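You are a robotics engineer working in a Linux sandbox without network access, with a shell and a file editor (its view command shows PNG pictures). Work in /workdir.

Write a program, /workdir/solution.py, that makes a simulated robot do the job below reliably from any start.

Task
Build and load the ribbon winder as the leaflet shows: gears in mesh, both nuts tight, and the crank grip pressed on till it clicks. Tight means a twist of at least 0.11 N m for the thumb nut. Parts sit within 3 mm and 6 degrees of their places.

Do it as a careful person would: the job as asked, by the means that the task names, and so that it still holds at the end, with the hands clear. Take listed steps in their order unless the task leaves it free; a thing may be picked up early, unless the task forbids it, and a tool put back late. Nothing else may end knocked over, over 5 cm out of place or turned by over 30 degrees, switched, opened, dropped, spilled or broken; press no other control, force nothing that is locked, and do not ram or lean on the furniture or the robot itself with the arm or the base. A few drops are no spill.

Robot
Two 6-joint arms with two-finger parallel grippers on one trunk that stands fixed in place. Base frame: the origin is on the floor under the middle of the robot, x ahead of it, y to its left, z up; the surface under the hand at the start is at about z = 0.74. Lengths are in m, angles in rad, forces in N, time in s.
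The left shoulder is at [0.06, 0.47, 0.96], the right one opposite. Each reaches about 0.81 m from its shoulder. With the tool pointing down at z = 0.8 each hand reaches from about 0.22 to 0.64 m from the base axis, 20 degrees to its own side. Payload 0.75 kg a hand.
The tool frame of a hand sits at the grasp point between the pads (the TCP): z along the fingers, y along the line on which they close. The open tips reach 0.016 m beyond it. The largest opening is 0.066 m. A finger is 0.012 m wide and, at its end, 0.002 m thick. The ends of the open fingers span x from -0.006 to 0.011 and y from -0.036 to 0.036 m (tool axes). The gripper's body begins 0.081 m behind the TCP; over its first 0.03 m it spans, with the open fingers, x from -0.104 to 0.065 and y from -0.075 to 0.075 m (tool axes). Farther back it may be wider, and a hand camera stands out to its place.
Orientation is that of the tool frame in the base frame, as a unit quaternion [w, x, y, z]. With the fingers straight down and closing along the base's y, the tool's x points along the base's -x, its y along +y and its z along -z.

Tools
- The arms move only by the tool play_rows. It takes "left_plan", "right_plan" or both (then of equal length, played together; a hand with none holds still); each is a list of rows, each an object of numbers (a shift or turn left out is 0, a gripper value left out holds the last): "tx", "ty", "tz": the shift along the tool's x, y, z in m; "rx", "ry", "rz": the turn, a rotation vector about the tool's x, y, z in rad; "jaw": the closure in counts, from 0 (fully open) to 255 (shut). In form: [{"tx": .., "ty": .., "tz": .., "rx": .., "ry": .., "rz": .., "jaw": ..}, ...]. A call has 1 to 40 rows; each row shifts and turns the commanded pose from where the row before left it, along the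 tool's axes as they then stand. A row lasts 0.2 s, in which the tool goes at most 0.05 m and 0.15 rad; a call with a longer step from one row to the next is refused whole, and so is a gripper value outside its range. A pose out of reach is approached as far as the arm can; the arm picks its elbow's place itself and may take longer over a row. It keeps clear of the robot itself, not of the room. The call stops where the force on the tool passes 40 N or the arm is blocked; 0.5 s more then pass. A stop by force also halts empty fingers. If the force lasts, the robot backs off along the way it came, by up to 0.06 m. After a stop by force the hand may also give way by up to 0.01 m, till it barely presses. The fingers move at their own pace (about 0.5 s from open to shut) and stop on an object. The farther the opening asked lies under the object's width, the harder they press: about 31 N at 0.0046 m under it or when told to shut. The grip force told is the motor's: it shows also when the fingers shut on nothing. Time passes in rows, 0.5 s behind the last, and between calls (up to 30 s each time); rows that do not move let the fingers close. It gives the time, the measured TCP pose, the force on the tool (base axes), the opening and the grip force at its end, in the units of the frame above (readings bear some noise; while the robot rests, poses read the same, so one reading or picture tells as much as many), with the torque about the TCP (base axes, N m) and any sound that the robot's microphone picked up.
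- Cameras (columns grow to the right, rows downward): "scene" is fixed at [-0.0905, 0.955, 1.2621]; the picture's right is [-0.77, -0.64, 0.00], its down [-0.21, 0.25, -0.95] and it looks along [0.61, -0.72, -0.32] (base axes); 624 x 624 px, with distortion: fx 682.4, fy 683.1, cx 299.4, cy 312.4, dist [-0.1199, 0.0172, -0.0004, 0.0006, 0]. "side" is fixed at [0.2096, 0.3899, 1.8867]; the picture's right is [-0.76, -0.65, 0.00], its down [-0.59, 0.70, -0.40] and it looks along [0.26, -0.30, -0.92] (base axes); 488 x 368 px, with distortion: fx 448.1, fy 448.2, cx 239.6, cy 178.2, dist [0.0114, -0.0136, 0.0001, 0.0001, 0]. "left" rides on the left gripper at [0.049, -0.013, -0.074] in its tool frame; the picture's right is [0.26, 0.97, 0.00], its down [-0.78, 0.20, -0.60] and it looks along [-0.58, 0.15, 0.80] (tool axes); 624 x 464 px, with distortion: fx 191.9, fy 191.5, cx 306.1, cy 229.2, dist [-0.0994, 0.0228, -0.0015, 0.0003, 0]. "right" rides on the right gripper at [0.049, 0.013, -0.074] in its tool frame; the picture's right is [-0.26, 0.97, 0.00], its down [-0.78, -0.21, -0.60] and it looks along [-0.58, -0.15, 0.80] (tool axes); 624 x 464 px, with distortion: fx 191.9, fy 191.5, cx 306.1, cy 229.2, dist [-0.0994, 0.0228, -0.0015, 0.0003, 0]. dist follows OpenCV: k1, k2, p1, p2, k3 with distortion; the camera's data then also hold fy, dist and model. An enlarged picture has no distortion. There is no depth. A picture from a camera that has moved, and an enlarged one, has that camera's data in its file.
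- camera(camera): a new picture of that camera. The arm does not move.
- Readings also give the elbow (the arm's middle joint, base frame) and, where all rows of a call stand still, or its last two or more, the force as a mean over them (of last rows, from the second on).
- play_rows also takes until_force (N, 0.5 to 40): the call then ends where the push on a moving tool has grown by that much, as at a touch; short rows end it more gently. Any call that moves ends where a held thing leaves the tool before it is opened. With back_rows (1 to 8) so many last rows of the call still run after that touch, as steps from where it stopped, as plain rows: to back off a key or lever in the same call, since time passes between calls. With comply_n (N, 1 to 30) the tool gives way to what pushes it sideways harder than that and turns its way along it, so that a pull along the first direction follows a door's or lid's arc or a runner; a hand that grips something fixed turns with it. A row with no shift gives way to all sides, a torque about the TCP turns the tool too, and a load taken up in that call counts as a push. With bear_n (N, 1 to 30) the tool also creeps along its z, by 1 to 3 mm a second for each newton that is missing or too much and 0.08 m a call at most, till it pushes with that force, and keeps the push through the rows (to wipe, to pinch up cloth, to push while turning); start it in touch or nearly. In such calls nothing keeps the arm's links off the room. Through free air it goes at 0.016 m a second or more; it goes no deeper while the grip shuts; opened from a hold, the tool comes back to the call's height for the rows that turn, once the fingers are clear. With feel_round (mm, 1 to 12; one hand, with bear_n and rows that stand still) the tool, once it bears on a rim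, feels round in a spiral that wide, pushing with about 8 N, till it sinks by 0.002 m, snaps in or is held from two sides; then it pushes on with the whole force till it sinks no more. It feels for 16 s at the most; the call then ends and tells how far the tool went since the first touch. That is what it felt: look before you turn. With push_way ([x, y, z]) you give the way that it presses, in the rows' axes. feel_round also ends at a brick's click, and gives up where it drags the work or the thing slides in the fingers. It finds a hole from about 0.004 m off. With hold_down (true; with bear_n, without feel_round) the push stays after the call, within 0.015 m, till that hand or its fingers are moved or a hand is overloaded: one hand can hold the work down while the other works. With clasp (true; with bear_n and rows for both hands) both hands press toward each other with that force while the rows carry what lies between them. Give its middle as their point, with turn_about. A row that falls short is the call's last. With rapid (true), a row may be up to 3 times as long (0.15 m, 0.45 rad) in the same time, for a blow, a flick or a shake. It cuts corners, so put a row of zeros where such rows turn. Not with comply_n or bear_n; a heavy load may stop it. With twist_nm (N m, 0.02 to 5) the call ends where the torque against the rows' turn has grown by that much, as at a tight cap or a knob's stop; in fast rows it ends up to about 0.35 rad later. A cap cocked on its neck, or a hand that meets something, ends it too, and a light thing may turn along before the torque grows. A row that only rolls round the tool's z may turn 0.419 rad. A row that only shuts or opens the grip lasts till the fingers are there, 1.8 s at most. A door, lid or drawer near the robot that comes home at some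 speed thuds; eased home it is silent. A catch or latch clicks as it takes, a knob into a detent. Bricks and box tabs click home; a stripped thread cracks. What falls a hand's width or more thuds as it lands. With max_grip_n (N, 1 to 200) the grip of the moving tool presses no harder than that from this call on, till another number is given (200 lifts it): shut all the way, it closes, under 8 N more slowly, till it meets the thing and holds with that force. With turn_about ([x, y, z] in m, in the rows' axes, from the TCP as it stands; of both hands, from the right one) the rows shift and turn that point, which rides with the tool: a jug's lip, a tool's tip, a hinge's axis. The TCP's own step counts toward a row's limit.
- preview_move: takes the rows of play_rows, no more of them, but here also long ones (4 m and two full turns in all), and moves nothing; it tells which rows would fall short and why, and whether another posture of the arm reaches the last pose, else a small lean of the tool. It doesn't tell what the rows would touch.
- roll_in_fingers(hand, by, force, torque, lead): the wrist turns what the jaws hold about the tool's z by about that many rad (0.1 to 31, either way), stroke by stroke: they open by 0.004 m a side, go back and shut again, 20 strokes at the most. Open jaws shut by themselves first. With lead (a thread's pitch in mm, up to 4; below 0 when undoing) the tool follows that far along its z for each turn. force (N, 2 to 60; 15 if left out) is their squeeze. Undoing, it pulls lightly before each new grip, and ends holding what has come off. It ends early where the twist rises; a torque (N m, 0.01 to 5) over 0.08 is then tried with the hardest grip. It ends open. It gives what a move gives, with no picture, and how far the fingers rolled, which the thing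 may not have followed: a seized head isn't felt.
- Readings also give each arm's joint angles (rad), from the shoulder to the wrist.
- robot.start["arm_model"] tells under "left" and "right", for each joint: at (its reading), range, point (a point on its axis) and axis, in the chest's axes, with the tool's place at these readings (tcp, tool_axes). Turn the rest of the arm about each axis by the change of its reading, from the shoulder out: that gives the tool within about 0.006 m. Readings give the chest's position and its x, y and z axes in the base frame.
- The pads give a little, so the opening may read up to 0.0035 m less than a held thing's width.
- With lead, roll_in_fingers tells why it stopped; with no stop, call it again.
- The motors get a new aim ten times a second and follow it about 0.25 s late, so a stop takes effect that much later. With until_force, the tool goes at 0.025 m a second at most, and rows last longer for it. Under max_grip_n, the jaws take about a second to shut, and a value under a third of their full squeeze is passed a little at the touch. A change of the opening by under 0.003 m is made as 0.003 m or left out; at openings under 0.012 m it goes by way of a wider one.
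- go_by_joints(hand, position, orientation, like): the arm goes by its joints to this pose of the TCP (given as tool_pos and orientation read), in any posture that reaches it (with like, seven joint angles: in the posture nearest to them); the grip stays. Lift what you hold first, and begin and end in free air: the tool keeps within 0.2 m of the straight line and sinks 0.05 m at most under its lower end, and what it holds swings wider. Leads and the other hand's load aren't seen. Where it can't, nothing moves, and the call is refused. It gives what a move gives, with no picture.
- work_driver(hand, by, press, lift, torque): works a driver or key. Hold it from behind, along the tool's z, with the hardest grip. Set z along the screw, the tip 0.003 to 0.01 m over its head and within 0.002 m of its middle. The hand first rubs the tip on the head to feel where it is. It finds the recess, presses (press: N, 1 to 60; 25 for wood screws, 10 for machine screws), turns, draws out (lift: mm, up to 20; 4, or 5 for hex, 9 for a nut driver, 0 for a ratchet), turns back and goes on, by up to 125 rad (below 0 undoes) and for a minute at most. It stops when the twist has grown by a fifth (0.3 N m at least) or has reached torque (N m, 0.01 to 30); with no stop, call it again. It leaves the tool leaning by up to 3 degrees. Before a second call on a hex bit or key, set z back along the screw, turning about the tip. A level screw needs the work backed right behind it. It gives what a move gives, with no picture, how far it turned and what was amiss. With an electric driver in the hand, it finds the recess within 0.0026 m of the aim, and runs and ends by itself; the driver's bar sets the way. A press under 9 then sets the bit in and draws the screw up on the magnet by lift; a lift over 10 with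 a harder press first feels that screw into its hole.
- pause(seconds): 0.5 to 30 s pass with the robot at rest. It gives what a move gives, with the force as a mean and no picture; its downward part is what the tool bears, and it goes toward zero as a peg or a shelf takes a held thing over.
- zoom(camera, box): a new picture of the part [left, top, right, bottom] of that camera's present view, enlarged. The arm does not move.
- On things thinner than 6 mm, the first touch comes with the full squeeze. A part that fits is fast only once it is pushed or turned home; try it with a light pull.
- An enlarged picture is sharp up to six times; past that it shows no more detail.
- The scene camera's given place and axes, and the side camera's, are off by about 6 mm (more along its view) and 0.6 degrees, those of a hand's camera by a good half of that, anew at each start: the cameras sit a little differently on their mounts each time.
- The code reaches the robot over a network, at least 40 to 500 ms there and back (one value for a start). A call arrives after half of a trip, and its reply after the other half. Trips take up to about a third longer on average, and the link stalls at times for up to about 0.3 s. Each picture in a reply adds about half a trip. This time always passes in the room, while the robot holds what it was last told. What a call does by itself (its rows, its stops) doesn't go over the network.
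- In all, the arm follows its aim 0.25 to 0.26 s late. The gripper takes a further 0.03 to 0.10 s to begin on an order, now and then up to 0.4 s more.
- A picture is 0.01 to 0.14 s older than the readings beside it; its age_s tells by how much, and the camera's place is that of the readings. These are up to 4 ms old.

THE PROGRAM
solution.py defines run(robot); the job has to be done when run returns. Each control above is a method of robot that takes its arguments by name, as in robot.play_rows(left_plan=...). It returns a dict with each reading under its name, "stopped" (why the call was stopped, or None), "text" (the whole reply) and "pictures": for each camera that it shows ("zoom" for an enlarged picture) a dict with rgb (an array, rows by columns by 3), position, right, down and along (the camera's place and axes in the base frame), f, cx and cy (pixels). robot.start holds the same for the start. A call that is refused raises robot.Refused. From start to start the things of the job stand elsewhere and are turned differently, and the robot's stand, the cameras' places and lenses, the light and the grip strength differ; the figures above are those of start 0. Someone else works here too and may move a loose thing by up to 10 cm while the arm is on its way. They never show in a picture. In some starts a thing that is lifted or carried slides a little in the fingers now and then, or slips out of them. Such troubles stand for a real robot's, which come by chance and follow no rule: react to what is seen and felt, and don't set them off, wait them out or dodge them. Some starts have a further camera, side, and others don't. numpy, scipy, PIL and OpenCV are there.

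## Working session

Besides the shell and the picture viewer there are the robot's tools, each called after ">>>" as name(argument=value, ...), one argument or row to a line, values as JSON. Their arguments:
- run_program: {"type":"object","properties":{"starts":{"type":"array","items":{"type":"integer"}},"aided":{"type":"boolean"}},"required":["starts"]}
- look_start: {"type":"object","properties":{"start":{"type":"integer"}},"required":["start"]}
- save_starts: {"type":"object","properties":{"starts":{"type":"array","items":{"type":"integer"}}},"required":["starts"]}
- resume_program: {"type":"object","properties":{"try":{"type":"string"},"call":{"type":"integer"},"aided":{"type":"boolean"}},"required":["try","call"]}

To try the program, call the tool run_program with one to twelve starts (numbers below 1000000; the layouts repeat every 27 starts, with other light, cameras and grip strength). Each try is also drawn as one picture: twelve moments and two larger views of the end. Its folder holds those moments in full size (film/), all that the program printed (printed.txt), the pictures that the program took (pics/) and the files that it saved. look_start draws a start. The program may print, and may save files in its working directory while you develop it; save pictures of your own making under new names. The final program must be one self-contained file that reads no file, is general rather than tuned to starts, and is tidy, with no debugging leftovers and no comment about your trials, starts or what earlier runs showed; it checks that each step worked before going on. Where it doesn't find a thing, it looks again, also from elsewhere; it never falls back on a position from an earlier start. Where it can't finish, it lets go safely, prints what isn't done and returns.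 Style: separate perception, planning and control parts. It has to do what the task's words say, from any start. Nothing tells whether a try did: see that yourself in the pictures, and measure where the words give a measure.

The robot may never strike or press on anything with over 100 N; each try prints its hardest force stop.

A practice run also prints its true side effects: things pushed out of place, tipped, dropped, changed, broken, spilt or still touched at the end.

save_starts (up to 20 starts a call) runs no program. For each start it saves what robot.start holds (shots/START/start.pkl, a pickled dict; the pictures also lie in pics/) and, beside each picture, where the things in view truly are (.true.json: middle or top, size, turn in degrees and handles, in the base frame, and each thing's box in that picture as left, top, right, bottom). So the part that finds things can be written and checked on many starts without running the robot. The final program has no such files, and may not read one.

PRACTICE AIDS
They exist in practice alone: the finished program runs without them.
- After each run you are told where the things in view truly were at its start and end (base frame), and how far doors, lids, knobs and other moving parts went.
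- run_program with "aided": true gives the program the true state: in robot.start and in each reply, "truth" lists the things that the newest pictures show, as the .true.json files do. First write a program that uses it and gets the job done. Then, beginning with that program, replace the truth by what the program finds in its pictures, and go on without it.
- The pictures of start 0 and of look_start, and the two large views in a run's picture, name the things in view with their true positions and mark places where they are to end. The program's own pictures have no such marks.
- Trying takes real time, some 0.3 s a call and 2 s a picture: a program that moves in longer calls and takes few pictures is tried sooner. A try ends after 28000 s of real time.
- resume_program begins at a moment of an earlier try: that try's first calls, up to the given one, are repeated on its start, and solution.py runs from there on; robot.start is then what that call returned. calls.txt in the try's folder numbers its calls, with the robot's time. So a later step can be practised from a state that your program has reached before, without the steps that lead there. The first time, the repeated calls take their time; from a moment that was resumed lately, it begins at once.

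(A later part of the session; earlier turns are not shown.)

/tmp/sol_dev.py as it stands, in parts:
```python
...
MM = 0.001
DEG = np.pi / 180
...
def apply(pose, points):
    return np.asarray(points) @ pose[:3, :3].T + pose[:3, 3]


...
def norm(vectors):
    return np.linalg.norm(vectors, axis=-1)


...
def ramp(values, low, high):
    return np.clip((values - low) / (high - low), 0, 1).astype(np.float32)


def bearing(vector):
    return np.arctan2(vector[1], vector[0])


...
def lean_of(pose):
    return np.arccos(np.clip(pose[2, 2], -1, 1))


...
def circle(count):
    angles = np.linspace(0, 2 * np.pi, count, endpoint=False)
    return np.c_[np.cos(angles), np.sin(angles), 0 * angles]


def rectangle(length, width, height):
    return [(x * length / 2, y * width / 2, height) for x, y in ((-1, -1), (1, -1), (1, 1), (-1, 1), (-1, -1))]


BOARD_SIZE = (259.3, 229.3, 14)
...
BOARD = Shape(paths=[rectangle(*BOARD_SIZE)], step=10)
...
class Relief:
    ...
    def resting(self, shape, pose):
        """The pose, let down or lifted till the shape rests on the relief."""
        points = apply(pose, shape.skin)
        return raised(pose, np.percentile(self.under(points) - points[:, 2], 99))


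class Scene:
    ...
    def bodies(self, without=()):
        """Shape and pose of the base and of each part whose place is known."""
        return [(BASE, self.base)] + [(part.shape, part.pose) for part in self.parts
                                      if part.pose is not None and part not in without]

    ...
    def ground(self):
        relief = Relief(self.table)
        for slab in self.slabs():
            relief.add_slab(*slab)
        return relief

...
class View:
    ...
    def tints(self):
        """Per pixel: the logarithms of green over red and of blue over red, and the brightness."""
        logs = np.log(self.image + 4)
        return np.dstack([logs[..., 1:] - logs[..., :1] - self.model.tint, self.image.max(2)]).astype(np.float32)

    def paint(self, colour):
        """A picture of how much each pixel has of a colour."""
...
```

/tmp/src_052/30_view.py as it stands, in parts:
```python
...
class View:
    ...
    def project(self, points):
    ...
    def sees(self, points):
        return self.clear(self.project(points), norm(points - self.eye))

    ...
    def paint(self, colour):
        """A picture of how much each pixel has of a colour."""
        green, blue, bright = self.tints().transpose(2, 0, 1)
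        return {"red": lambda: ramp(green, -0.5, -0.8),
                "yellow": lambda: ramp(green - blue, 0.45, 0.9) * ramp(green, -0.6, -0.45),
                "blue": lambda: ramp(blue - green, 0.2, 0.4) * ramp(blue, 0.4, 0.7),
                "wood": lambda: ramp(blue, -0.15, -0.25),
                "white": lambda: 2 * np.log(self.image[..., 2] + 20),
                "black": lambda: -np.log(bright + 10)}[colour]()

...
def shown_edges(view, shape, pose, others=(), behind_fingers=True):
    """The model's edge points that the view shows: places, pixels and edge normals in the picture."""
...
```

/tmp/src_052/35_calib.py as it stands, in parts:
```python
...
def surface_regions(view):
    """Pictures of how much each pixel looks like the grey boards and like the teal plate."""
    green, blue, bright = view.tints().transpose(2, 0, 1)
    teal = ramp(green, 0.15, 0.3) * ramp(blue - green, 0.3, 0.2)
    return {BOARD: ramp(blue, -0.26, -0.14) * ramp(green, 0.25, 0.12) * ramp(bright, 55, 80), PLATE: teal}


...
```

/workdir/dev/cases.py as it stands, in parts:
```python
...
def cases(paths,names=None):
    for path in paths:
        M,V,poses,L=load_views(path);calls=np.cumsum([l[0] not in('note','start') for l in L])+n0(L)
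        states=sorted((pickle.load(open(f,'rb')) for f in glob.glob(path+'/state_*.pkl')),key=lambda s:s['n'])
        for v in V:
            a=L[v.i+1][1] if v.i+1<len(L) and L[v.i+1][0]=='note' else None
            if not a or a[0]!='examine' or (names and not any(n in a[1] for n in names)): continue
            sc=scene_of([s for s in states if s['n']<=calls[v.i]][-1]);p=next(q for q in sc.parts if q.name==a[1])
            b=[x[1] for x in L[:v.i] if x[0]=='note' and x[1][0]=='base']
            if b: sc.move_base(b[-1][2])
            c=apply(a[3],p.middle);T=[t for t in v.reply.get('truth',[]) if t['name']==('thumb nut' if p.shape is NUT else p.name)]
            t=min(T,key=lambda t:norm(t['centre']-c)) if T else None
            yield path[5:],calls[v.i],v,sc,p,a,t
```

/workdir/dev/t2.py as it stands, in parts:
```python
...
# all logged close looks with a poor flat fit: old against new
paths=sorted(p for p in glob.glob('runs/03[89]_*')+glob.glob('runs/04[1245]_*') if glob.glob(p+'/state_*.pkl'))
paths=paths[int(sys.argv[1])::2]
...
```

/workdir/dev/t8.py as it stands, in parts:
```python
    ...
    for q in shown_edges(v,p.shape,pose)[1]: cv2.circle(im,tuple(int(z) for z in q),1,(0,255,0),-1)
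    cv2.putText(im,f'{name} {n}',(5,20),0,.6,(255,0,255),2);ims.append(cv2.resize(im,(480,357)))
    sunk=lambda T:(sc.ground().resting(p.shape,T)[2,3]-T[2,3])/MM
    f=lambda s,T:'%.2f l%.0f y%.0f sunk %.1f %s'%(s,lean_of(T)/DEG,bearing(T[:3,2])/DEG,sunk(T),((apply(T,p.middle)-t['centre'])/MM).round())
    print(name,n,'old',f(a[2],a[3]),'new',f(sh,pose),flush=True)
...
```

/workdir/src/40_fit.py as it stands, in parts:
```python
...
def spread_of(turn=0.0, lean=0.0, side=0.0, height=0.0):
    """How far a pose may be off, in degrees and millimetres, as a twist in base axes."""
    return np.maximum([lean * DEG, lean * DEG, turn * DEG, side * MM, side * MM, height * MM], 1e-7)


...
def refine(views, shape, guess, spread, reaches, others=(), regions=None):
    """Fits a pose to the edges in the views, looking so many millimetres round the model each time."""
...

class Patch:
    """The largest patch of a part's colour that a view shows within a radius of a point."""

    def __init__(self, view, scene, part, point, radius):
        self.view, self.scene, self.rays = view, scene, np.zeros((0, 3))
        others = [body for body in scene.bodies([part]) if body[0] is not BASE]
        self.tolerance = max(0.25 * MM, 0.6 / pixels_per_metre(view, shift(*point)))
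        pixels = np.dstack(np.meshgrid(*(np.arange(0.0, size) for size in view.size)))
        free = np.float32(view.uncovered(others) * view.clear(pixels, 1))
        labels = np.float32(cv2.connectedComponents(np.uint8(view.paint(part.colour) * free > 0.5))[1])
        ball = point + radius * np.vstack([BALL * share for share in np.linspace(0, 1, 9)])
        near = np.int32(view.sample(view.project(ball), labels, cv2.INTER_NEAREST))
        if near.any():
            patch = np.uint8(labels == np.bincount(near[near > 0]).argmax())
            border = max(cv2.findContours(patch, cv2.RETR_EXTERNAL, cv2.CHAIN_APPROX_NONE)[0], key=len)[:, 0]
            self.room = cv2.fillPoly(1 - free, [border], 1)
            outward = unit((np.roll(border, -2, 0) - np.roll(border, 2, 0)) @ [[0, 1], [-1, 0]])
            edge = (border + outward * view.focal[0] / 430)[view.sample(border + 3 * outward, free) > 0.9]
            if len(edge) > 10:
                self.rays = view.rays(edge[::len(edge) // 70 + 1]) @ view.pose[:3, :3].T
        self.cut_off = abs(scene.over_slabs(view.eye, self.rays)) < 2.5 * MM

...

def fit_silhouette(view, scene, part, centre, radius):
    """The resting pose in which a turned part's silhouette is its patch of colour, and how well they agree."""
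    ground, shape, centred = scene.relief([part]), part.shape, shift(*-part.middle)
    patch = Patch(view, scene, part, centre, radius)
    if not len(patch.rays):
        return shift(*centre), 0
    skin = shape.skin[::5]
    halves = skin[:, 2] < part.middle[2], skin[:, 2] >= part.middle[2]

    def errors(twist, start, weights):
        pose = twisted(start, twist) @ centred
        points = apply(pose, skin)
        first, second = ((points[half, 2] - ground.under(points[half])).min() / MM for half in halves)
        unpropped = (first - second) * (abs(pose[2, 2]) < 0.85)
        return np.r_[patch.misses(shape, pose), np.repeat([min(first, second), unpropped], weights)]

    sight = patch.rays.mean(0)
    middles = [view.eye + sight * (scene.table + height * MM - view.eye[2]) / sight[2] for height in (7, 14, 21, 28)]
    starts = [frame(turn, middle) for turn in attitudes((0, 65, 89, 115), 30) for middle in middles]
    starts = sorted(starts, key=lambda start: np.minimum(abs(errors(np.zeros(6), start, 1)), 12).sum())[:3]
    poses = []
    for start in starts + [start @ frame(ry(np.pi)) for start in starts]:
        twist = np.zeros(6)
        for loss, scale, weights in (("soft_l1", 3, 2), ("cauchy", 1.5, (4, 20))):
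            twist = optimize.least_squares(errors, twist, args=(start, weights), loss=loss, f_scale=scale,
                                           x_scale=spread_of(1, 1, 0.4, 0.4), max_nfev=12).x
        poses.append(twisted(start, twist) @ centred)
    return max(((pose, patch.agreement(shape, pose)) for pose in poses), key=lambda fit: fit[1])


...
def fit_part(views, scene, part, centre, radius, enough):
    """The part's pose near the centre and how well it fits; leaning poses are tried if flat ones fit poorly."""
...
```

View /tmp/a.png

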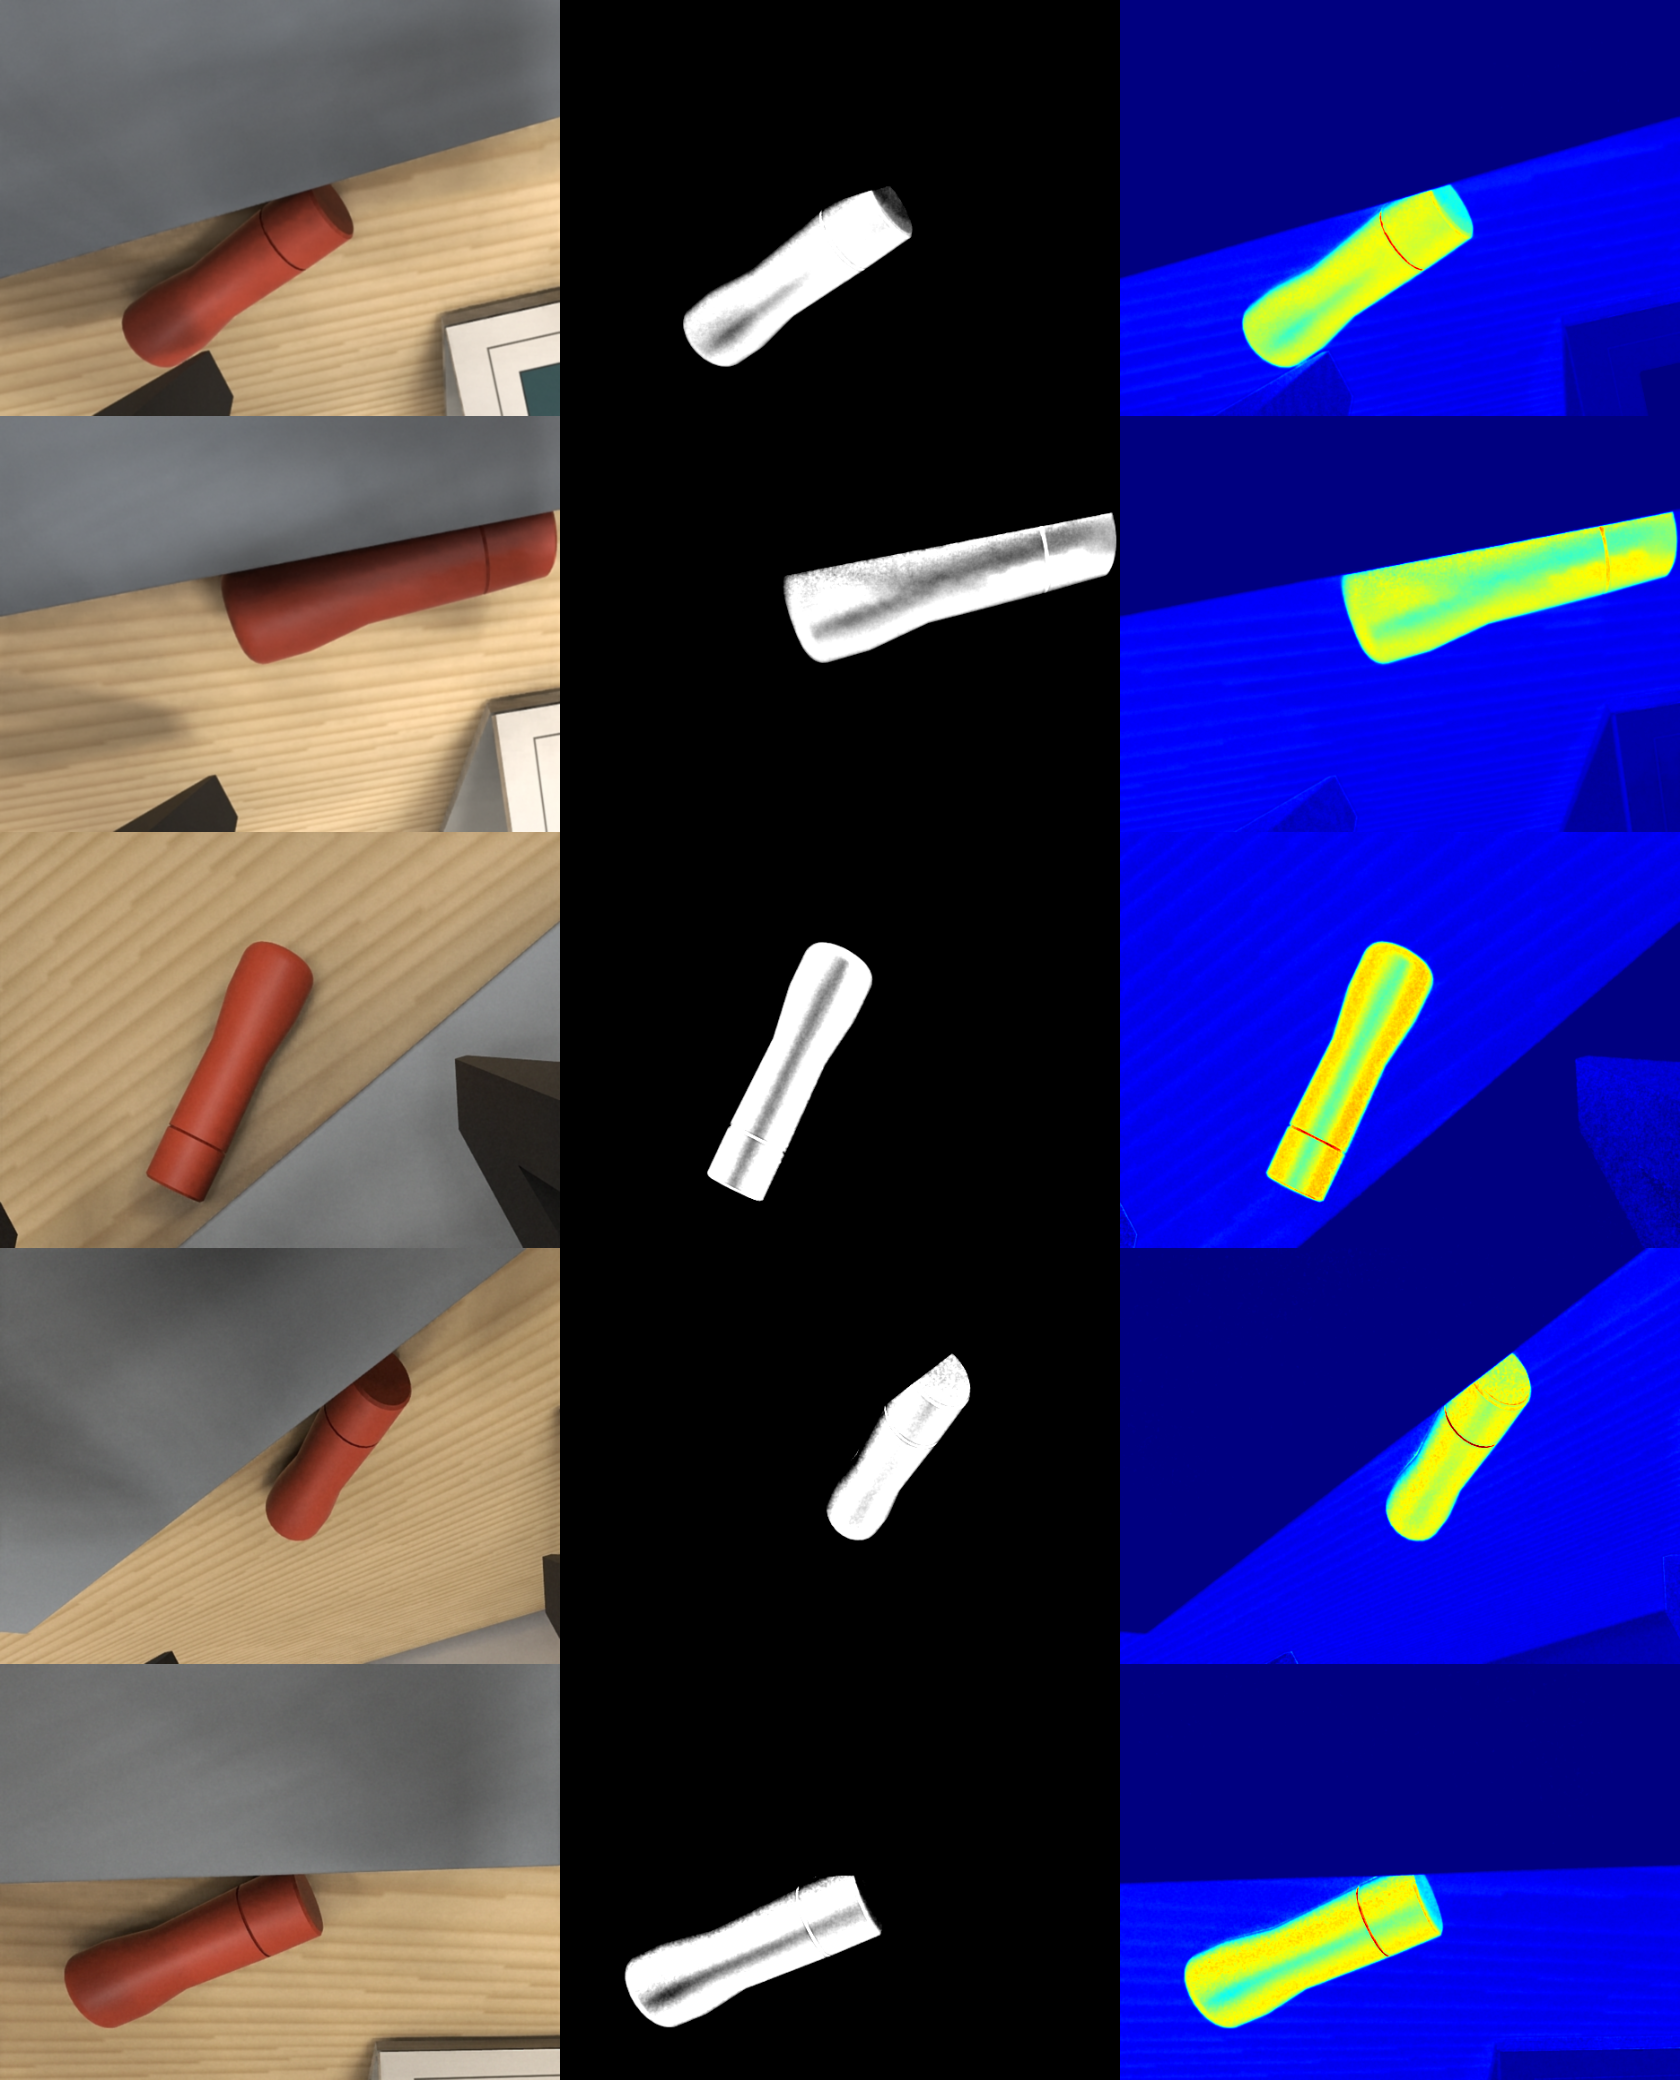

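```bash
cd /workdir && cat > dev/t10.py <<'E'
from cases import *
import load
# grip close looks: thresholds of the patch
paths=sorted(p for p in glob.glob('runs/03[89]_*')+glob.glob('runs/04[124568]_*')+glob.glob('runs/052_*') if glob.glob(p+'/state_*.pkl'))
paths=paths[int(sys.argv[1])::2]
G=Patch.__init__.__globals__
src=open('src/40_fit.py').read();src=src[src.index('class Patch'):src.index('def fit_silhouette')]
variants=[(-.65,430),(-.45,900),(-.38,1e9)]
P=[]
for th,k in variants:
    exec(src.replace("view.paint(part.colour) * free > 0.5",f"(view.tints()[...,0] < {th}) * free > 0.5").replace("/ 430",f"/ {k}"),G);P.append(G['Patch'])
for path in paths:
  try: C=list(cases([path],['grip']))
  except Exception as e: print(path,'skip',repr(e)[:60]);continue
  for name,n,v,sc,p,a,t in C:
    if t is None or (lean_of(a[3])<20*DEG and a[2]>.42): continue
    sunk=lambda T:(sc.ground().resting(p.shape,T)[2,3]-T[2,3])/MM
    f=lambda s,T:'%.2f l%3.0f y%4.0f s%4.1f %-14s'%(s,lean_of(T)/DEG,bearing(T[:3,2])/DEG,sunk(T),((apply(T,p.middle)-t['centre'])/MM).round().astype(int))
    out=[]
    for Q in P:
        G['Patch']=Q
        pose,sh=fit_silhouette(v,sc,p,np.array(t['centre'])+.002,.014);out.append(f(sh,pose))
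    g=v.tints()[...,0];w=v.paint('wood')*(g>-.45)>.9
    print(name,n,'|'.join(out),'wood',np.percentile(g[w],[1,50]).round(2) if w.any() else '',flush=True)
E
(python dev/t10.py 0 > /tmp/o0.txt 2>&1 &) ; sleep 3; python dev/t10.py 1 > /tmp/o1.txt 2>&1; sleep 10; cat /tmp/o0.txt /tmp/o1.txt | sort
```

```text
038_start10 430 0.77 l 87 y  30 s 2.2 [ 6  0 -5]    |0.89 l 88 y  29 s 1.4 [ 5  0 -4]    |0.89 l 88 y  29 s 1.4 [ 5  0 -4]     wood [-0.22 -0.17]
038_start10 457 0.87 l 89 y -30 s 0.7 [ 2 -1 -3]    |0.92 l 89 y -30 s 0.6 [ 2 -1 -3]    |0.89 l 89 y -30 s 1.1 [ 2 -1 -4]     wood [-0.38 -0.15]
038_start16 389 0.66 l 87 y  67 s 1.4 [4 0 0]       |0.80 l 88 y  66 s 0.0 [ 2 -1  1]    |0.79 l 89 y  66 s-0.3 [ 2 -2  2]     wood [-0.24 -0.16]
038_start16 415 0.68 l 89 y -59 s 1.2 [0 2 0]       |0.84 l 89 y -59 s 0.6 [0 1 1]       |0.87 l 89 y -59 s 0.8 [0 1 1]        wood [-0.4  -0.15]
038_start2 530 0.71 l107 y  91 s 1.8 [ 3 -5 -4]    |0.93 l109 y  89 s 0.4 [ 0 -7 -2]    |0.82 l109 y  88 s 0.4 [ 0 -7 -2]     wood [-0.29 -0.17]
038_start2 557 0.89 l 89 y 119 s-0.3 [-3 -7 -1]    |0.93 l 89 y 119 s-0.3 [-3 -7 -1]    |0.94 l 88 y 119 s 0.3 [-3 -7 -2]     wood [-0.38 -0.15]
038_start4 416 0.73 l 88 y  55 s 1.6 [ 1  6 -4]    |0.89 l 89 y  54 s 0.7 [ 0  5 -3]    |0.93 l 89 y  54 s 1.1 [ 0  6 -4]     wood [-0.22 -0.17]
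038_start4 439 0.61 l 89 y -94 s 2.4 [ 2  9 -5]    |0.81 l 89 y -95 s 1.3 [ 0  7 -4]    |0.81 l 89 y -95 s 1.0 [ 0  6 -3]     wood [-0.22 -0.17]
038_start4 457 0.79 l 89 y -94 s-0.2 [-1  2 -2]    |0.80 l 89 y -93 s-2.1 [-3  4  0]    |0.85 l 89 y -93 s-1.8 [-3  4 -1]     wood [-0.26 -0.17]
038_start4 471 0.82 l 89 y -94 s-0.1 [-1  3 -2]    |0.77 l 90 y -92 s-1.9 [-3  4 -1]    |0.79 l 90 y -92 s-1.5 [-3  4 -1]     wood [-0.27 -0.17]
038_start4 485 0.82 l 89 y -94 s-0.1 [-1  2 -2]    |0.83 l 89 y -94 s-1.4 [-3  4 -1]    |0.83 l 89 y -93 s-1.5 [-3  4 -1]     wood [-0.26 -0.17]
038_start4 499 0.82 l 89 y -94 s-0.2 [-1  2 -2]    |0.88 l 89 y -94 s-1.7 [-3  4 -1]    |0.87 l 89 y -93 s-1.5 [-3  4 -1]     wood [-0.26 -0.17]
038_start6 512 0.87 l120 y-178 s-0.3 [-3  0  0]    |0.92 l118 y-178 s-0.9 [-3  0  0]    |0.92 l118 y-178 s-0.4 [-3  0  0]     wood [-0.22 -0.16]
038_start6 532 0.86 l 89 y -60 s 0.4 [-3  1  0]    |0.92 l 88 y -60 s 0.4 [-3  1  0]    |0.89 l 89 y -60 s 0.9 [-3  0  0]     wood [-0.43 -0.16]
038_start7 493 0.68 l 89 y -94 s 0.3 [-3 -4  0]    |0.89 l 89 y -94 s-0.0 [-3 -4  1]    |0.86 l 89 y -94 s 0.2 [-3 -4  0]     wood [-0.23 -0.15]
038_start7 550 0.70 l 89 y -31 s 0.8 [-6 -2  0]    |0.85 l 89 y -31 s 0.2 [-5 -3  0]    |0.86 l 89 y -31 s 0.4 [-5 -3  0]     wood [-0.33 -0.15]
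039_start11 480 0.84 l 89 y-117 s 1.6 [ 4 -2 -1]    |0.91 l 89 y-117 s 0.7 [ 4 -2  0]    |0.91 l 89 y-117 s 1.0 [ 4 -2  0]     wood [-0.23 -0.17]
039_start8 401 0.87 l 87 y  59 s-0.1 [-4  1 -1]    |0.93 l 88 y  59 s-0.3 [-4  1  0]    |0.91 l 88 y  58 s-0.2 [-4  1 -1]     wood [-0.27 -0.15]
039_start9 430 0.87 l 89 y  -4 s 1.8 [-2  6 -3]    |0.92 l 89 y  -4 s 1.7 [-2  6 -3]    |0.92 l 88 y  -4 s 2.1 [-2  6 -4]     wood [-0.22 -0.16]
039_start9 453 0.89 l 88 y -30 s 0.6 [-5  3 -2]    |0.92 l 89 y -30 s 0.7 [-5  3 -2]    |0.92 l 89 y -30 s 1.2 [-5  3 -3]     wood [-0.35 -0.14]
039_start9 533 0.85 l 89 y  49 s 0.7 [-3  4 -2]    |0.90 l 89 y  49 s 0.3 [-3  3 -2]    |0.90 l 88 y  49 s 0.9 [-3  3 -2]     wood [-0.43 -0.14]
039_start9 536 0.00 l  0 y   0 s-10.5 [ 2  2 27]    |0.00 l  0 y   0 s-10.5 [ 2  2 27]    |0.00 l  0 y   0 s-10.5 [ 2  2 27]     wood [-0.37 -0.14]
039_start9 553 0.84 l 89 y  70 s 0.9 [-2  4 -2]    |0.93 l 89 y  70 s-0.3 [-3  4 -1]    |0.93 l 89 y  70 s 0.2 [-3  4 -2]     wood [-0.23 -0.14]
041_start12 472 0.74 l 88 y  54 s 1.9 [ 4  3 -2]    |0.90 l 88 y  54 s 1.5 [ 4  3 -2]    |0.92 l 88 y  54 s 1.9 [ 4  3 -2]     wood [-0.19 -0.13]
041_start12 475 0.87 l 89 y  54 s 0.8 [ 3  1 -1]    |0.90 l 88 y  54 s 0.8 [ 3  1 -1]    |0.93 l 89 y  54 s 1.6 [ 3  1 -2]     wood [-0.22 -0.14]
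041_start13 419 0.70 l 89 y -99 s 0.7 [ 1  0 -3]    |0.79 l 88 y -99 s 0.4 [ 1 -1 -2]    |0.92 l 89 y -99 s 0.7 [ 1  0 -3]     wood [-0.29 -0.15]
041_start13 440 0.87 l 89 y -30 s 0.9 [ 1  0 -3]    |0.91 l 89 y -30 s 0.5 [ 1  0 -3]    |0.90 l 89 y -30 s 1.1 [ 1  0 -3]     wood [-0.38 -0.14]
041_start14 426 0.74 l 89 y 128 s 1.2 [ 1  5 -2]    |0.91 l 89 y 128 s 0.6 [ 0  6 -1]    |0.94 l 89 y 128 s 1.1 [ 1  5 -2]     wood [-0.21 -0.16]
041_start14 451 0.72 l 89 y 150 s 1.8 [ 1  4 -2]    |0.92 l 89 y 150 s 0.7 [ 0  4 -1]    |0.91 l 89 y 151 s 1.3 [ 0  4 -2]     wood [-0.44 -0.13]
041_start15 448 0.73 l 88 y  -5 s 1.4 [ 1  1 -3]    |0.87 l 88 y  -5 s 0.9 [ 0  1 -2]    |0.88 l 88 y  -5 s 1.4 [ 1  1 -3]     wood [-0.45 -0.32]
041_start15 452 0.83 l 89 y  -5 s 2.1 [-2  2 -3]    |0.92 l 89 y  -5 s 1.4 [-1  2 -3]    |0.92 l 89 y  -5 s 1.8 [-2  2 -3]     wood [-0.29 -0.15]
042_start1 442 0.93 l 88 y-142 s 0.4 [-6 -3  0]    |0.95 l 88 y-142 s 0.3 [-5 -3  0]    |0.94 l 88 y-142 s 0.9 [-5 -3 -1]     wood [-0.21 -0.16]
042_start1 465 0.77 l 89 y 120 s 1.6 [-4 -6 -2]    |0.92 l 89 y 120 s 1.0 [-5 -4 -1]    |0.93 l 89 y 120 s 1.7 [-4 -5 -2]     wood [-0.42 -0.15]
042_start17 417 0.87 l 88 y  87 s 0.4 [ 0  3 -3]    |0.93 l 89 y  87 s 0.2 [ 0  3 -3]    |0.90 l 89 y  87 s 0.4 [ 0  3 -3]     wood [-0.42 -0.14]
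042_start17 444 0.71 l 90 y -30 s 0.4 [-3  4 -3]    |0.92 l 89 y -30 s-0.3 [-2  3 -2]    |0.95 l 89 y -30 s 0.1 [-2  4 -3]     wood [-0.25 -0.15]
042_start18 389 0.64 l 89 y -57 s 3.3 [13 -1 -2]    |0.84 l 88 y -58 s-0.4 [7 2 2]       |0.82 l 89 y -57 s-0.5 [7 2 2]        wood [-0.23 -0.17]
042_start18 412 0.47 l 87 y -57 s 0.6 [10  1  1]    |0.75 l 88 y -57 s-0.2 [8 2 2]       |0.73 l 88 y -56 s-0.7 [7 2 2]        wood [-0.27 -0.16]
042_start18 438 0.73 l 89 y -60 s 0.9 [5 6 1]       |0.89 l 89 y -60 s 0.3 [6 5 1]       |0.90 l 89 y -60 s 0.4 [6 5 1]        wood [-0.34 -0.14]
042_start19 402 0.77 l 89 y-132 s 0.8 [-1 -4 -2]    |0.91 l 89 y-132 s 0.0 [-2 -5 -1]    |0.94 l 89 y-132 s 0.2 [-2 -5 -1]     wood [-0.21 -0.17]
042_start19 431 0.70 l 89 y -30 s 1.6 [-6 -1 -3]    |0.89 l 89 y -30 s 1.0 [-5 -2 -2]    |0.90 l 89 y -30 s 1.2 [-5 -1 -2]     wood [-0.24 -0.15]
045_start110 466 0.64 l107 y  91 s 2.3 [ 3 -4 -6]    |0.86 l108 y  90 s 0.6 [ 1 -5 -4]    |0.85 l108 y  89 s 0.7 [ 1 -6 -4]     wood [-0.27 -0.17]
045_start110 495 0.87 l 89 y 153 s 0.1 [-1 -5 -3]    |0.93 l 89 y 153 s-0.5 [-1 -4 -2]    |0.93 l 89 y 153 s 0.1 [-1 -4 -3]     wood [-0.23 -0.15]
045_start110 518 0.87 l 89 y -60 s-0.2 [-2 -4 -2]    |0.93 l 89 y -60 s-0.4 [-2 -4 -2]    |0.95 l 89 y -60 s 0.2 [-2 -4 -3]     wood [-0.22 -0.14]
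045_start112 452 0.72 l 88 y  55 s 1.8 [ 0  7 -4]    |0.86 l 88 y  54 s 1.0 [-1  6 -3]    |0.89 l 88 y  54 s 1.0 [-1  6 -3]     wood [-0.23 -0.17]
045_start112 479 0.81 l 89 y -60 s 1.4 [ 0  6 -3]    |0.91 l 89 y -60 s 0.8 [ 0  5 -3]    |0.92 l 89 y -60 s 1.2 [ 0  5 -3]     wood [-0.36 -0.15]
045_start112 498 0.88 l 88 y -30 s 0.8 [ 0  4 -3]    |0.92 l 89 y -30 s 0.6 [ 0  4 -3]    |0.91 l 89 y -30 s 1.3 [ 0  4 -3]     wood [-0.41 -0.15]
045_start114 473 0.86 l119 y-178 s 0.2 [-3  1 -1]    |0.90 l118 y-178 s-0.5 [-3  1  0]    |0.87 l117 y-178 s-0.2 [-3  1 -1]     wood [-0.23 -0.15]
045_start114 496 0.76 l 89 y -60 s 1.7 [-4  3 -1]    |0.90 l 89 y -60 s 1.1 [-4  2 -1]    |0.88 l 89 y -60 s 1.5 [-4  3 -1]     wood [-0.38 -0.15]
045_start115 508 0.89 l 88 y -95 s-0.6 [-3 -5  0]    |0.93 l 88 y -95 s-0.8 [-3 -5  0]    |0.94 l 88 y -95 s-0.2 [-3 -6  0]     wood [-0.21 -0.15]
045_start118 506 0.79 l 88 y  29 s 1.5 [ 5  1 -3]    |0.91 l 89 y  29 s 0.7 [ 4  0 -2]    |0.93 l 89 y  29 s 1.0 [ 4  1 -2]     wood [-0.23 -0.17]
045_start118 532 0.88 l 89 y -29 s-0.3 [ 2  0 -1]    |0.91 l 89 y -29 s-0.4 [ 2  0 -1]    |0.94 l 89 y -29 s 0.1 [ 2  0 -2]     wood [-0.37 -0.15]
045_start118 552 0.89 l 89 y -29 s-0.0 [ 2  0 -1]    |0.93 l 89 y -29 s-0.1 [ 2  0 -1]    |0.93 l 89 y -29 s 0.6 [ 2  0 -2]     wood [-0.39 -0.14]
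045_start118 571 0.90 l 88 y -30 s-0.9 [ 3  1 -1]    |0.92 l 88 y -30 s-1.1 [3 1 0]       |0.94 l 89 y -30 s-0.4 [ 3  1 -1]     wood [-0.38 -0.15]
045_start120 504 0.79 l 88 y  54 s 1.7 [ 5  2 -2]    |0.90 l 88 y  54 s 1.2 [ 4  2 -2]    |0.89 l 88 y  54 s 1.7 [ 5  2 -2]     wood [-0.22 -0.15]
045_start120 507 0.85 l 89 y  54 s 1.1 [ 4  2 -2]    |0.91 l 89 y  54 s 0.9 [ 4  2 -2]    |0.91 l 89 y  54 s 1.5 [ 4  2 -2]     wood [-0.2  -0.15]
046_start121 446 0.50 l 93 y  80 s-0.5 [ 0 -4  0]    |0.53 l 94 y  80 s-1.0 [ 0 -6  0]    |0.53 l 94 y  80 s-0.8 [ 0 -6  0]     wood [-0.27 -0.16]
046_start121 472 0.77 l 87 y 117 s 0.8 [ 0  1 -3]    |0.91 l 88 y 117 s 0.3 [ 1  0 -3]    |0.91 l 88 y 117 s 0.7 [ 0  1 -3]     wood [-0.3  -0.15]
046_start123 457 0.73 l 88 y  -5 s 1.7 [ 0  1 -3]    |0.87 l 88 y  -5 s 1.1 [-1  2 -2]    |0.89 l 88 y  -5 s 1.6 [-1  1 -3]     wood [-0.45 -0.33]
046_start142 494 0.89 l 88 y -95 s-0.6 [-4 -5  1]    |0.93 l 88 y -94 s-0.7 [-4 -5  1]    |0.93 l 88 y -95 s-0.1 [-4 -5  0]     wood [-0.22 -0.15]
048_start26 432 0.84 l 88 y -61 s-0.5 [ 1 -3  1]    |0.92 l 88 y -61 s-0.6 [ 1 -3  1]    |0.90 l 88 y -61 s 0.3 [ 1 -3  0]     wood [-0.2  -0.16]
048_start26 461 0.86 l 88 y -61 s-0.8 [ 1 -3  1]    |0.92 l 88 y -61 s-0.6 [ 1 -3  1]    |0.91 l 88 y -61 s 0.0 [ 1 -3  0]     wood [-0.2  -0.16]
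048_start26 490 0.70 l 87 y -62 s 1.7 [ 3 -5 -1]    |0.92 l 88 y -61 s 0.8 [ 2 -4 -1]    |0.87 l 89 y -60 s-0.0 [ 1 -4  0]     wood [-0.22 -0.16]
048_start26 519 0.83 l 88 y -61 s 3.1 [ 4 -4 -3]    |0.92 l 88 y -61 s 0.4 [ 1 -4  0]    |0.91 l 89 y -60 s 0.5 [ 1 -4  0]     wood [-0.28 -0.17]
048_start26 548 0.70 l 87 y -62 s 3.0 [ 4 -6 -3]    |0.89 l 88 y -61 s 1.1 [ 2 -4 -1]    |0.88 l 89 y -61 s 1.0 [ 1 -4 -1]     wood [-0.21 -0.16]
048_start26 577 0.82 l 88 y -62 s 3.0 [ 4 -4 -3]    |0.92 l 88 y -61 s 0.8 [ 1 -4 -1]    |0.90 l 88 y -61 s 0.8 [ 1 -3 -1]     wood [-0.28 -0.17]
048_start26 606 0.69 l 87 y -62 s 3.1 [ 4 -7 -3]    |0.89 l 88 y -61 s 1.2 [ 2 -5 -1]    |0.93 l 88 y -61 s 1.8 [ 3 -5 -2]     wood [-0.21 -0.16]
048_start26 635 0.84 l 88 y -61 s 2.5 [ 3 -3 -2]    |0.90 l 89 y -60 s 0.9 [ 1 -3 -1]    |0.89 l 89 y -60 s 0.3 [ 1 -3  0]     wood [-0.3  -0.17]
052_start29 490 0.72 l107 y  91 s 2.4 [ 3 -5 -6]    |0.86 l109 y  89 s 0.7 [ 0 -7 -4]    |0.85 l109 y  89 s 1.0 [ 1 -7 -4]     wood [-0.27 -0.16]
052_start29 515 0.85 l 89 y 152 s 0.4 [-1 -6 -3]    |0.94 l 89 y 152 s-0.0 [-2 -6 -3]    |0.94 l 89 y 152 s 0.6 [-1 -6 -3]     wood [-0.23 -0.16]
052_start29 539 0.79 l 89 y 120 s 1.5 [-2 -9 -4]    |0.92 l 89 y 120 s 0.8 [-3 -7 -4]    |0.94 l 89 y 120 s 1.3 [-2 -8 -4]     wood [-0.24 -0.15]
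052_start31 436 0.74 l 88 y  55 s 1.7 [ 0  6 -3]    |0.90 l 88 y  55 s 1.1 [ 0  6 -3]    |0.90 l 88 y  55 s 1.4 [ 0  6 -3]     wood [-0.21 -0.16]
052_start31 460 0.77 l 89 y -60 s 1.5 [ 0  7 -3]    |0.90 l 89 y -60 s 0.7 [ 1  6 -2]    |0.92 l 89 y -60 s 1.0 [ 0  6 -3]     wood [-0.35 -0.15]
052_start31 480 0.87 l 89 y -30 s 0.7 [ 0  4 -2]    |0.92 l 88 y -30 s 0.7 [ 0  4 -2]    |0.90 l 89 y -30 s 1.2 [ 0  4 -3]     wood [-0.42 -0.15]
052_start37 452 0.77 l 88 y  29 s 0.8 [ 5  0 -2]    |0.93 l 88 y  29 s 0.4 [ 4  0 -2]    |0.93 l 88 y  29 s 0.7 [ 5  0 -2]     wood [-0.24 -0.17]
052_start37 480 0.90 l 88 y -29 s-0.3 [ 3 -1 -1]    |0.92 l 89 y -30 s-0.4 [ 3 -1 -1]    |0.93 l 89 y -29 s 0.2 [ 3 -1 -1]     wood [-0.37 -0.12]
052_start43 437 0.70 l 87 y  67 s 2.2 [4 2 0]       |0.86 l 88 y  67 s 0.8 [2 0 1]       |0.87 l 88 y  67 s 1.0 [2 0 1]        wood [-0.24 -0.17]
052_start43 466 0.56 l 90 y -45 s 2.2 [-1  3 -1]    |0.43 l 90 y 132 s-0.1 [ 1 -2  2]    |0.47 l 90 y 132 s 0.1 [ 1 -2  2]     wood [-0.39 -0.15]
052_start43 549 0.91 l 89 y-137 s 0.7 [ 1 -2  1]    |0.95 l 88 y-137 s 0.5 [ 1 -2  1]    |0.91 l 88 y-137 s 1.0 [ 1 -2  1]     wood [-0.45 -0.17]
052_start43 552 0.87 l 89 y-137 s 0.2 [1 0 1]       |0.92 l 89 y-137 s 0.2 [1 0 1]       |0.91 l 89 y-137 s 0.8 [1 0 1]        wood [-0.43 -0.14]
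052_start43 575 0.87 l 89 y -30 s 1.4 [ 1 -1  0]    |0.91 l 88 y -29 s 1.2 [ 1 -1  1]    |0.91 l 89 y -30 s 1.7 [ 1 -1  0]     wood [-0.4  -0.15]
052_start47 410 0.70 l 90 y-133 s 1.7 [ 5  3 -2]    |0.91 l 89 y-133 s 0.6 [ 4  3 -1]    |0.87 l 89 y-134 s 0.5 [ 3  3 -1]     wood [-0.25 -0.17]
052_start49 450 0.80 l 89 y 143 s 0.7 [ 5  3 -1]    |0.94 l 89 y 143 s 0.0 [5 4 0]       |0.95 l 89 y 143 s 0.4 [5 4 0]        wood [-0.21 -0.15]
052_start52 447 0.48 l125 y-104 s-0.9 [-6  6  1]    |0.89 l 64 y  75 s-0.4 [-8 -2 -3]    |0.95 l 64 y  75 s-0.1 [-8 -2 -3]     wood [-0.22 -0.16]
052_start52 468 0.92 l 89 y -32 s 0.4 [-8  0 -2]    |0.95 l 89 y -31 s 0.3 [-8  0 -2]    |0.95 l 89 y -31 s 1.1 [-8  0 -3]     wood [-0.42 -0.14]
052_start53 461 0.84 l 89 y -60 s 4.0 [ 5 -4 -4]    |0.93 l 88 y -61 s 0.5 [ 1 -2 -1]    |0.92 l 89 y -60 s 0.6 [ 1 -2 -1]     wood [-0.28 -0.17]
052_start53 485 0.90 l 82 y -87 s 3.0 [-1 -2  0]    |0.97 l 88 y -80 s 0.3 [-1 -2 -1]    |0.98 l 89 y -79 s 0.8 [ 0 -2 -1]     wood [-0.21 -0.17]
052_start53 508 0.44 l 68 y-108 s10.7 [ 0 -1 -3]    |0.34 l 70 y-104 s11.6 [ 3 -2 -5]    |0.98 l 86 y 119 s-52.3 [-86  23  67]  wood [-0.22 -0.17]
052_start53 511 0.64 l 84 y -87 s 8.7 [ 2 -2 -3]    |0.63 l 74 y -97 s 9.9 [ 3 -3 -4]    |0.91 l 84 y -87 s11.3 [ 0 -2 -1]     wood [-0.19 -0.16]
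```

```bash
cd /workdir && python - <<'E'
p='src/30_view.py';s=open(p).read()
s=s.replace('''        return {"red": lambda: ramp(green, -0.5, -0.8),
''','''        return {"red": lambda: ramp(green, -0.5, -0.8),
                "reddish": lambda: ramp(green, -0.3, -0.6),
''')
open(p,'w').write(s)
p='src/40_fit.py';s=open(p).read()
s=s.replace("view.paint(part.colour) * free > 0.5",'view.paint("reddish") * free > 0.5').replace("view.focal[0] / 430","view.focal[0] / 900")
s=s.replace('''"""The largest patch of a part's colour that a view shows within a radius of a point."""''','''"""The largest reddish patch that a view shows within a radius of a point, the other parts left out."""''')
open(p,'w').write(s)
E
grep -n "def surface_regions" -A14 src/35_calib.py
cat > dev/t11.py <<'E'
from cases import *
# boards refitted in the grip's close looks
ims=[]
paths=sorted(p for p in glob.glob('runs/04[68]_*')+glob.glob('runs/052_*')+glob.glob('runs/038_start[24]')+glob.glob('runs/042_start18') if glob.glob(p+'/state_*.pkl'))
for name,n,v,sc,p,a,t in cases(paths,['grip']):
    if t is None or (lean_of(a[3])<20*DEG and a[2]>.42): continue
    im=np.uint8(v.image.clip(0,255)).copy()
    old=sc.boards
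    sc.boards=[refine([v],BOARD,b,spread_of(1,0,2,0),np.geomspace(5,.6,5),sc.bodies([p]),[surface_regions(v)[BOARD]]) for b in old]
    d=max(norm((apply(b,BOARD.points)-apply(o,BOARD.points))[v.sees(apply(b,BOARD.points))]).max(initial=0) for b,o in zip(sc.boards,old))/MM
    for B,col in ((old,(255,0,255)),(sc.boards,(255,255,0))):
      for b in B:
        r=np.array(rectangle(*BOARD_SIZE))*MM
        pts=np.vstack([np.linspace(x,y,200) for x,y in itertools.pairwise(r)])
        for q in v.project(apply(b,pts)):
            if abs(q).max()<3000: cv2.circle(im,tuple(int(z) for z in q),1,col,-1)
    pose,sh=fit_part([v],sc,p,np.array(t['centre'])+.002,.009,.6)
    for q in shown_edges(v,p.shape,pose)[1]: cv2.circle(im,tuple(int(z) for z in q),1,(0,255,0),-1)
    cv2.putText(im,f'{name} {n}',(5,20),0,.6,(255,0,255),2)
    if d>2 or sh<.7: ims.append(cv2.resize(im,(480,357)))
    sunk=lambda T:(sc.ground().resting(p.shape,T)[2,3]-T[2,3])/MM
    f=lambda s,T:'%.2f l%.0f y%.0f sunk %.1f %s'%(s,lean_of(T)/DEG,bearing(T[:3,2])/DEG,sunk(T),((apply(T,p.middle)-t['centre'])/MM).round())
    if d>0 or sh<.7: print(name,n,'moved %.1f'%d,f(sh,pose),flush=True)
while len(ims)%4: ims.append(ims[0]*0)
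cv2.imwrite('/tmp/a.png',np.vstack([np.hstack(ims[i:i+4]) for i in range(0,len(ims),4)])[...,::-1])
E
python dev/t11.py
```

```text
22:def surface_regions(view):
23-    """Pictures of how much each pixel looks like the grey boards and like the teal plate."""
24-    green, blue, bright = view.tints().transpose(2, 0, 1)
25-    teal = ramp(green, 0.15, 0.3) * ramp(blue - green, 0.3, 0.2)
26-    return {BOARD: ramp(blue, -0.26, -0.14) * ramp(green, 0.25, 0.12) * ramp(bright, 55, 80), PLATE: teal}
27-
28-
29-def finger_outline(gap):
30-    paths = []
31-    for sign in (1, -1):
32-        tip, near, far = (finger_ridges(back, gap, sign) / MM for back in (0, 0.022, 0.03))
33-        trim = np.array([0.6, 0, 0])
34-        paths += [path[::sign] for path in ([near[2], tip[2]], [tip[1] - trim, tip[0] + trim], [tip[0], far[0]])]
35-    return Shape(paths=paths, step=1.0)
36-
038_start2 530 moved 1.3 0.93 l109 y88 sunk 0.3 [ 0. -7. -2.]
038_start2 557 moved 0.4 0.93 l89 y119 sunk -0.3 [-3. -7. -1.]
038_start4 416 moved 1.2 0.89 l89 y54 sunk 0.7 [-0.  5. -3.]
038_start4 439 moved 1.4 0.81 l89 y-95 sunk 1.3 [ 0.  7. -4.]
042_start18 389 moved 2.5 0.93 l88 y-58 sunk -0.5 [7. 2. 2.]
042_start18 412 moved 2.7 0.86 l88 y-55 sunk -0.9 [7. 2. 3.]
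042_start18 438 moved 2.3 0.89 l89 y-60 sunk 0.3 [6. 5. 1.]
046_start121 446 moved 1.4 0.53 l94 y80 sunk -1.0 [-0. -6.  0.]
046_start121 472 moved 0.9 0.91 l88 y117 sunk 0.3 [ 1.  0. -3.]
046_start142 494 moved 1.8 0.93 l88 y-94 sunk -0.7 [-4. -5.  1.]
048_start26 432 moved 0.8 0.92 l88 y-61 sunk -0.6 [ 1. -3.  1.]
048_start26 461 moved 0.8 0.92 l88 y-61 sunk -0.6 [ 1. -3.  1.]
048_start26 490 moved 0.5 0.92 l88 y-61 sunk 0.8 [ 2. -4. -1.]
048_start26 519 moved 0.4 0.92 l88 y-61 sunk 0.4 [ 1. -4. -0.]
048_start26 548 moved 0.6 0.91 l88 y-61 sunk 1.4 [ 2. -4. -1.]
048_start26 577 moved 0.4 0.92 l88 y-61 sunk 0.8 [ 1. -4. -1.]
048_start26 606 moved 0.7 0.89 l88 y-61 sunk 1.2 [ 2. -5. -1.]
048_start26 635 moved 0.3 0.90 l89 y-60 sunk 0.9 [ 1. -3. -1.]
052_start29 490 moved 2.1 0.86 l109 y89 sunk 0.7 [ 0. -7. -4.]
052_start29 515 moved 1.3 0.94 l89 y152 sunk -0.0 [-2. -6. -3.]
052_start29 539 moved 1.8 0.92 l89 y120 sunk 0.8 [-3. -7. -4.]
052_start31 436 moved 1.1 0.90 l88 y55 sunk 1.1 [-0.  6. -3.]
052_start31 460 moved 0.9 0.90 l89 y-60 sunk 0.7 [ 1.  6. -2.]
052_start31 480 moved 0.5 0.92 l88 y-30 sunk 0.7 [ 0.  4. -2.]
052_start37 452 moved 2.0 0.93 l88 y29 sunk 0.4 [ 4. -0. -2.]
052_start37 480 moved 0.1 0.92 l89 y-30 sunk -0.4 [ 3. -1. -1.]
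052_start43 437 moved 2.2 0.86 l88 y67 sunk 0.8 [ 2. -0.  1.]
052_start43 466 moved 4.9 0.43 l90 y132 sunk -0.1 [ 1. -2.  2.]
052_start43 552 moved 0.5 0.92 l89 y-137 sunk 0.2 [ 1. -0.  1.]
052_start43 575 moved 0.7 0.91 l88 y-29 sunk 1.2 [ 1. -1.  1.]
052_start47 410 moved 0.3 0.91 l89 y-133 sunk 0.6 [ 4.  3. -1.]
052_start49 450 moved 0.8 0.94 l89 y143 sunk 0.0 [ 5.  4. -0.]
052_start52 447 moved 1.1 0.89 l64 y75 sunk -0.4 [-8. -2. -3.]
052_start52 468 moved 0.7 0.95 l89 y-31 sunk 0.3 [-8. -0. -2.]
052_start53 461 moved 0.4 0.93 l88 y-61 sunk 0.5 [ 1. -2. -1.]
052_start53 485 moved 2.6 0.98 l88 y-80 sunk 0.3 [-1. -2. -1.]
052_start53 508 moved 4.1 0.95 l85 y-86 sunk 3.0 [-1. -2. -2.]
052_start53 511 moved 3.1 0.95 l88 y-83 sunk 0.6 [-0. -2. -1.]
```

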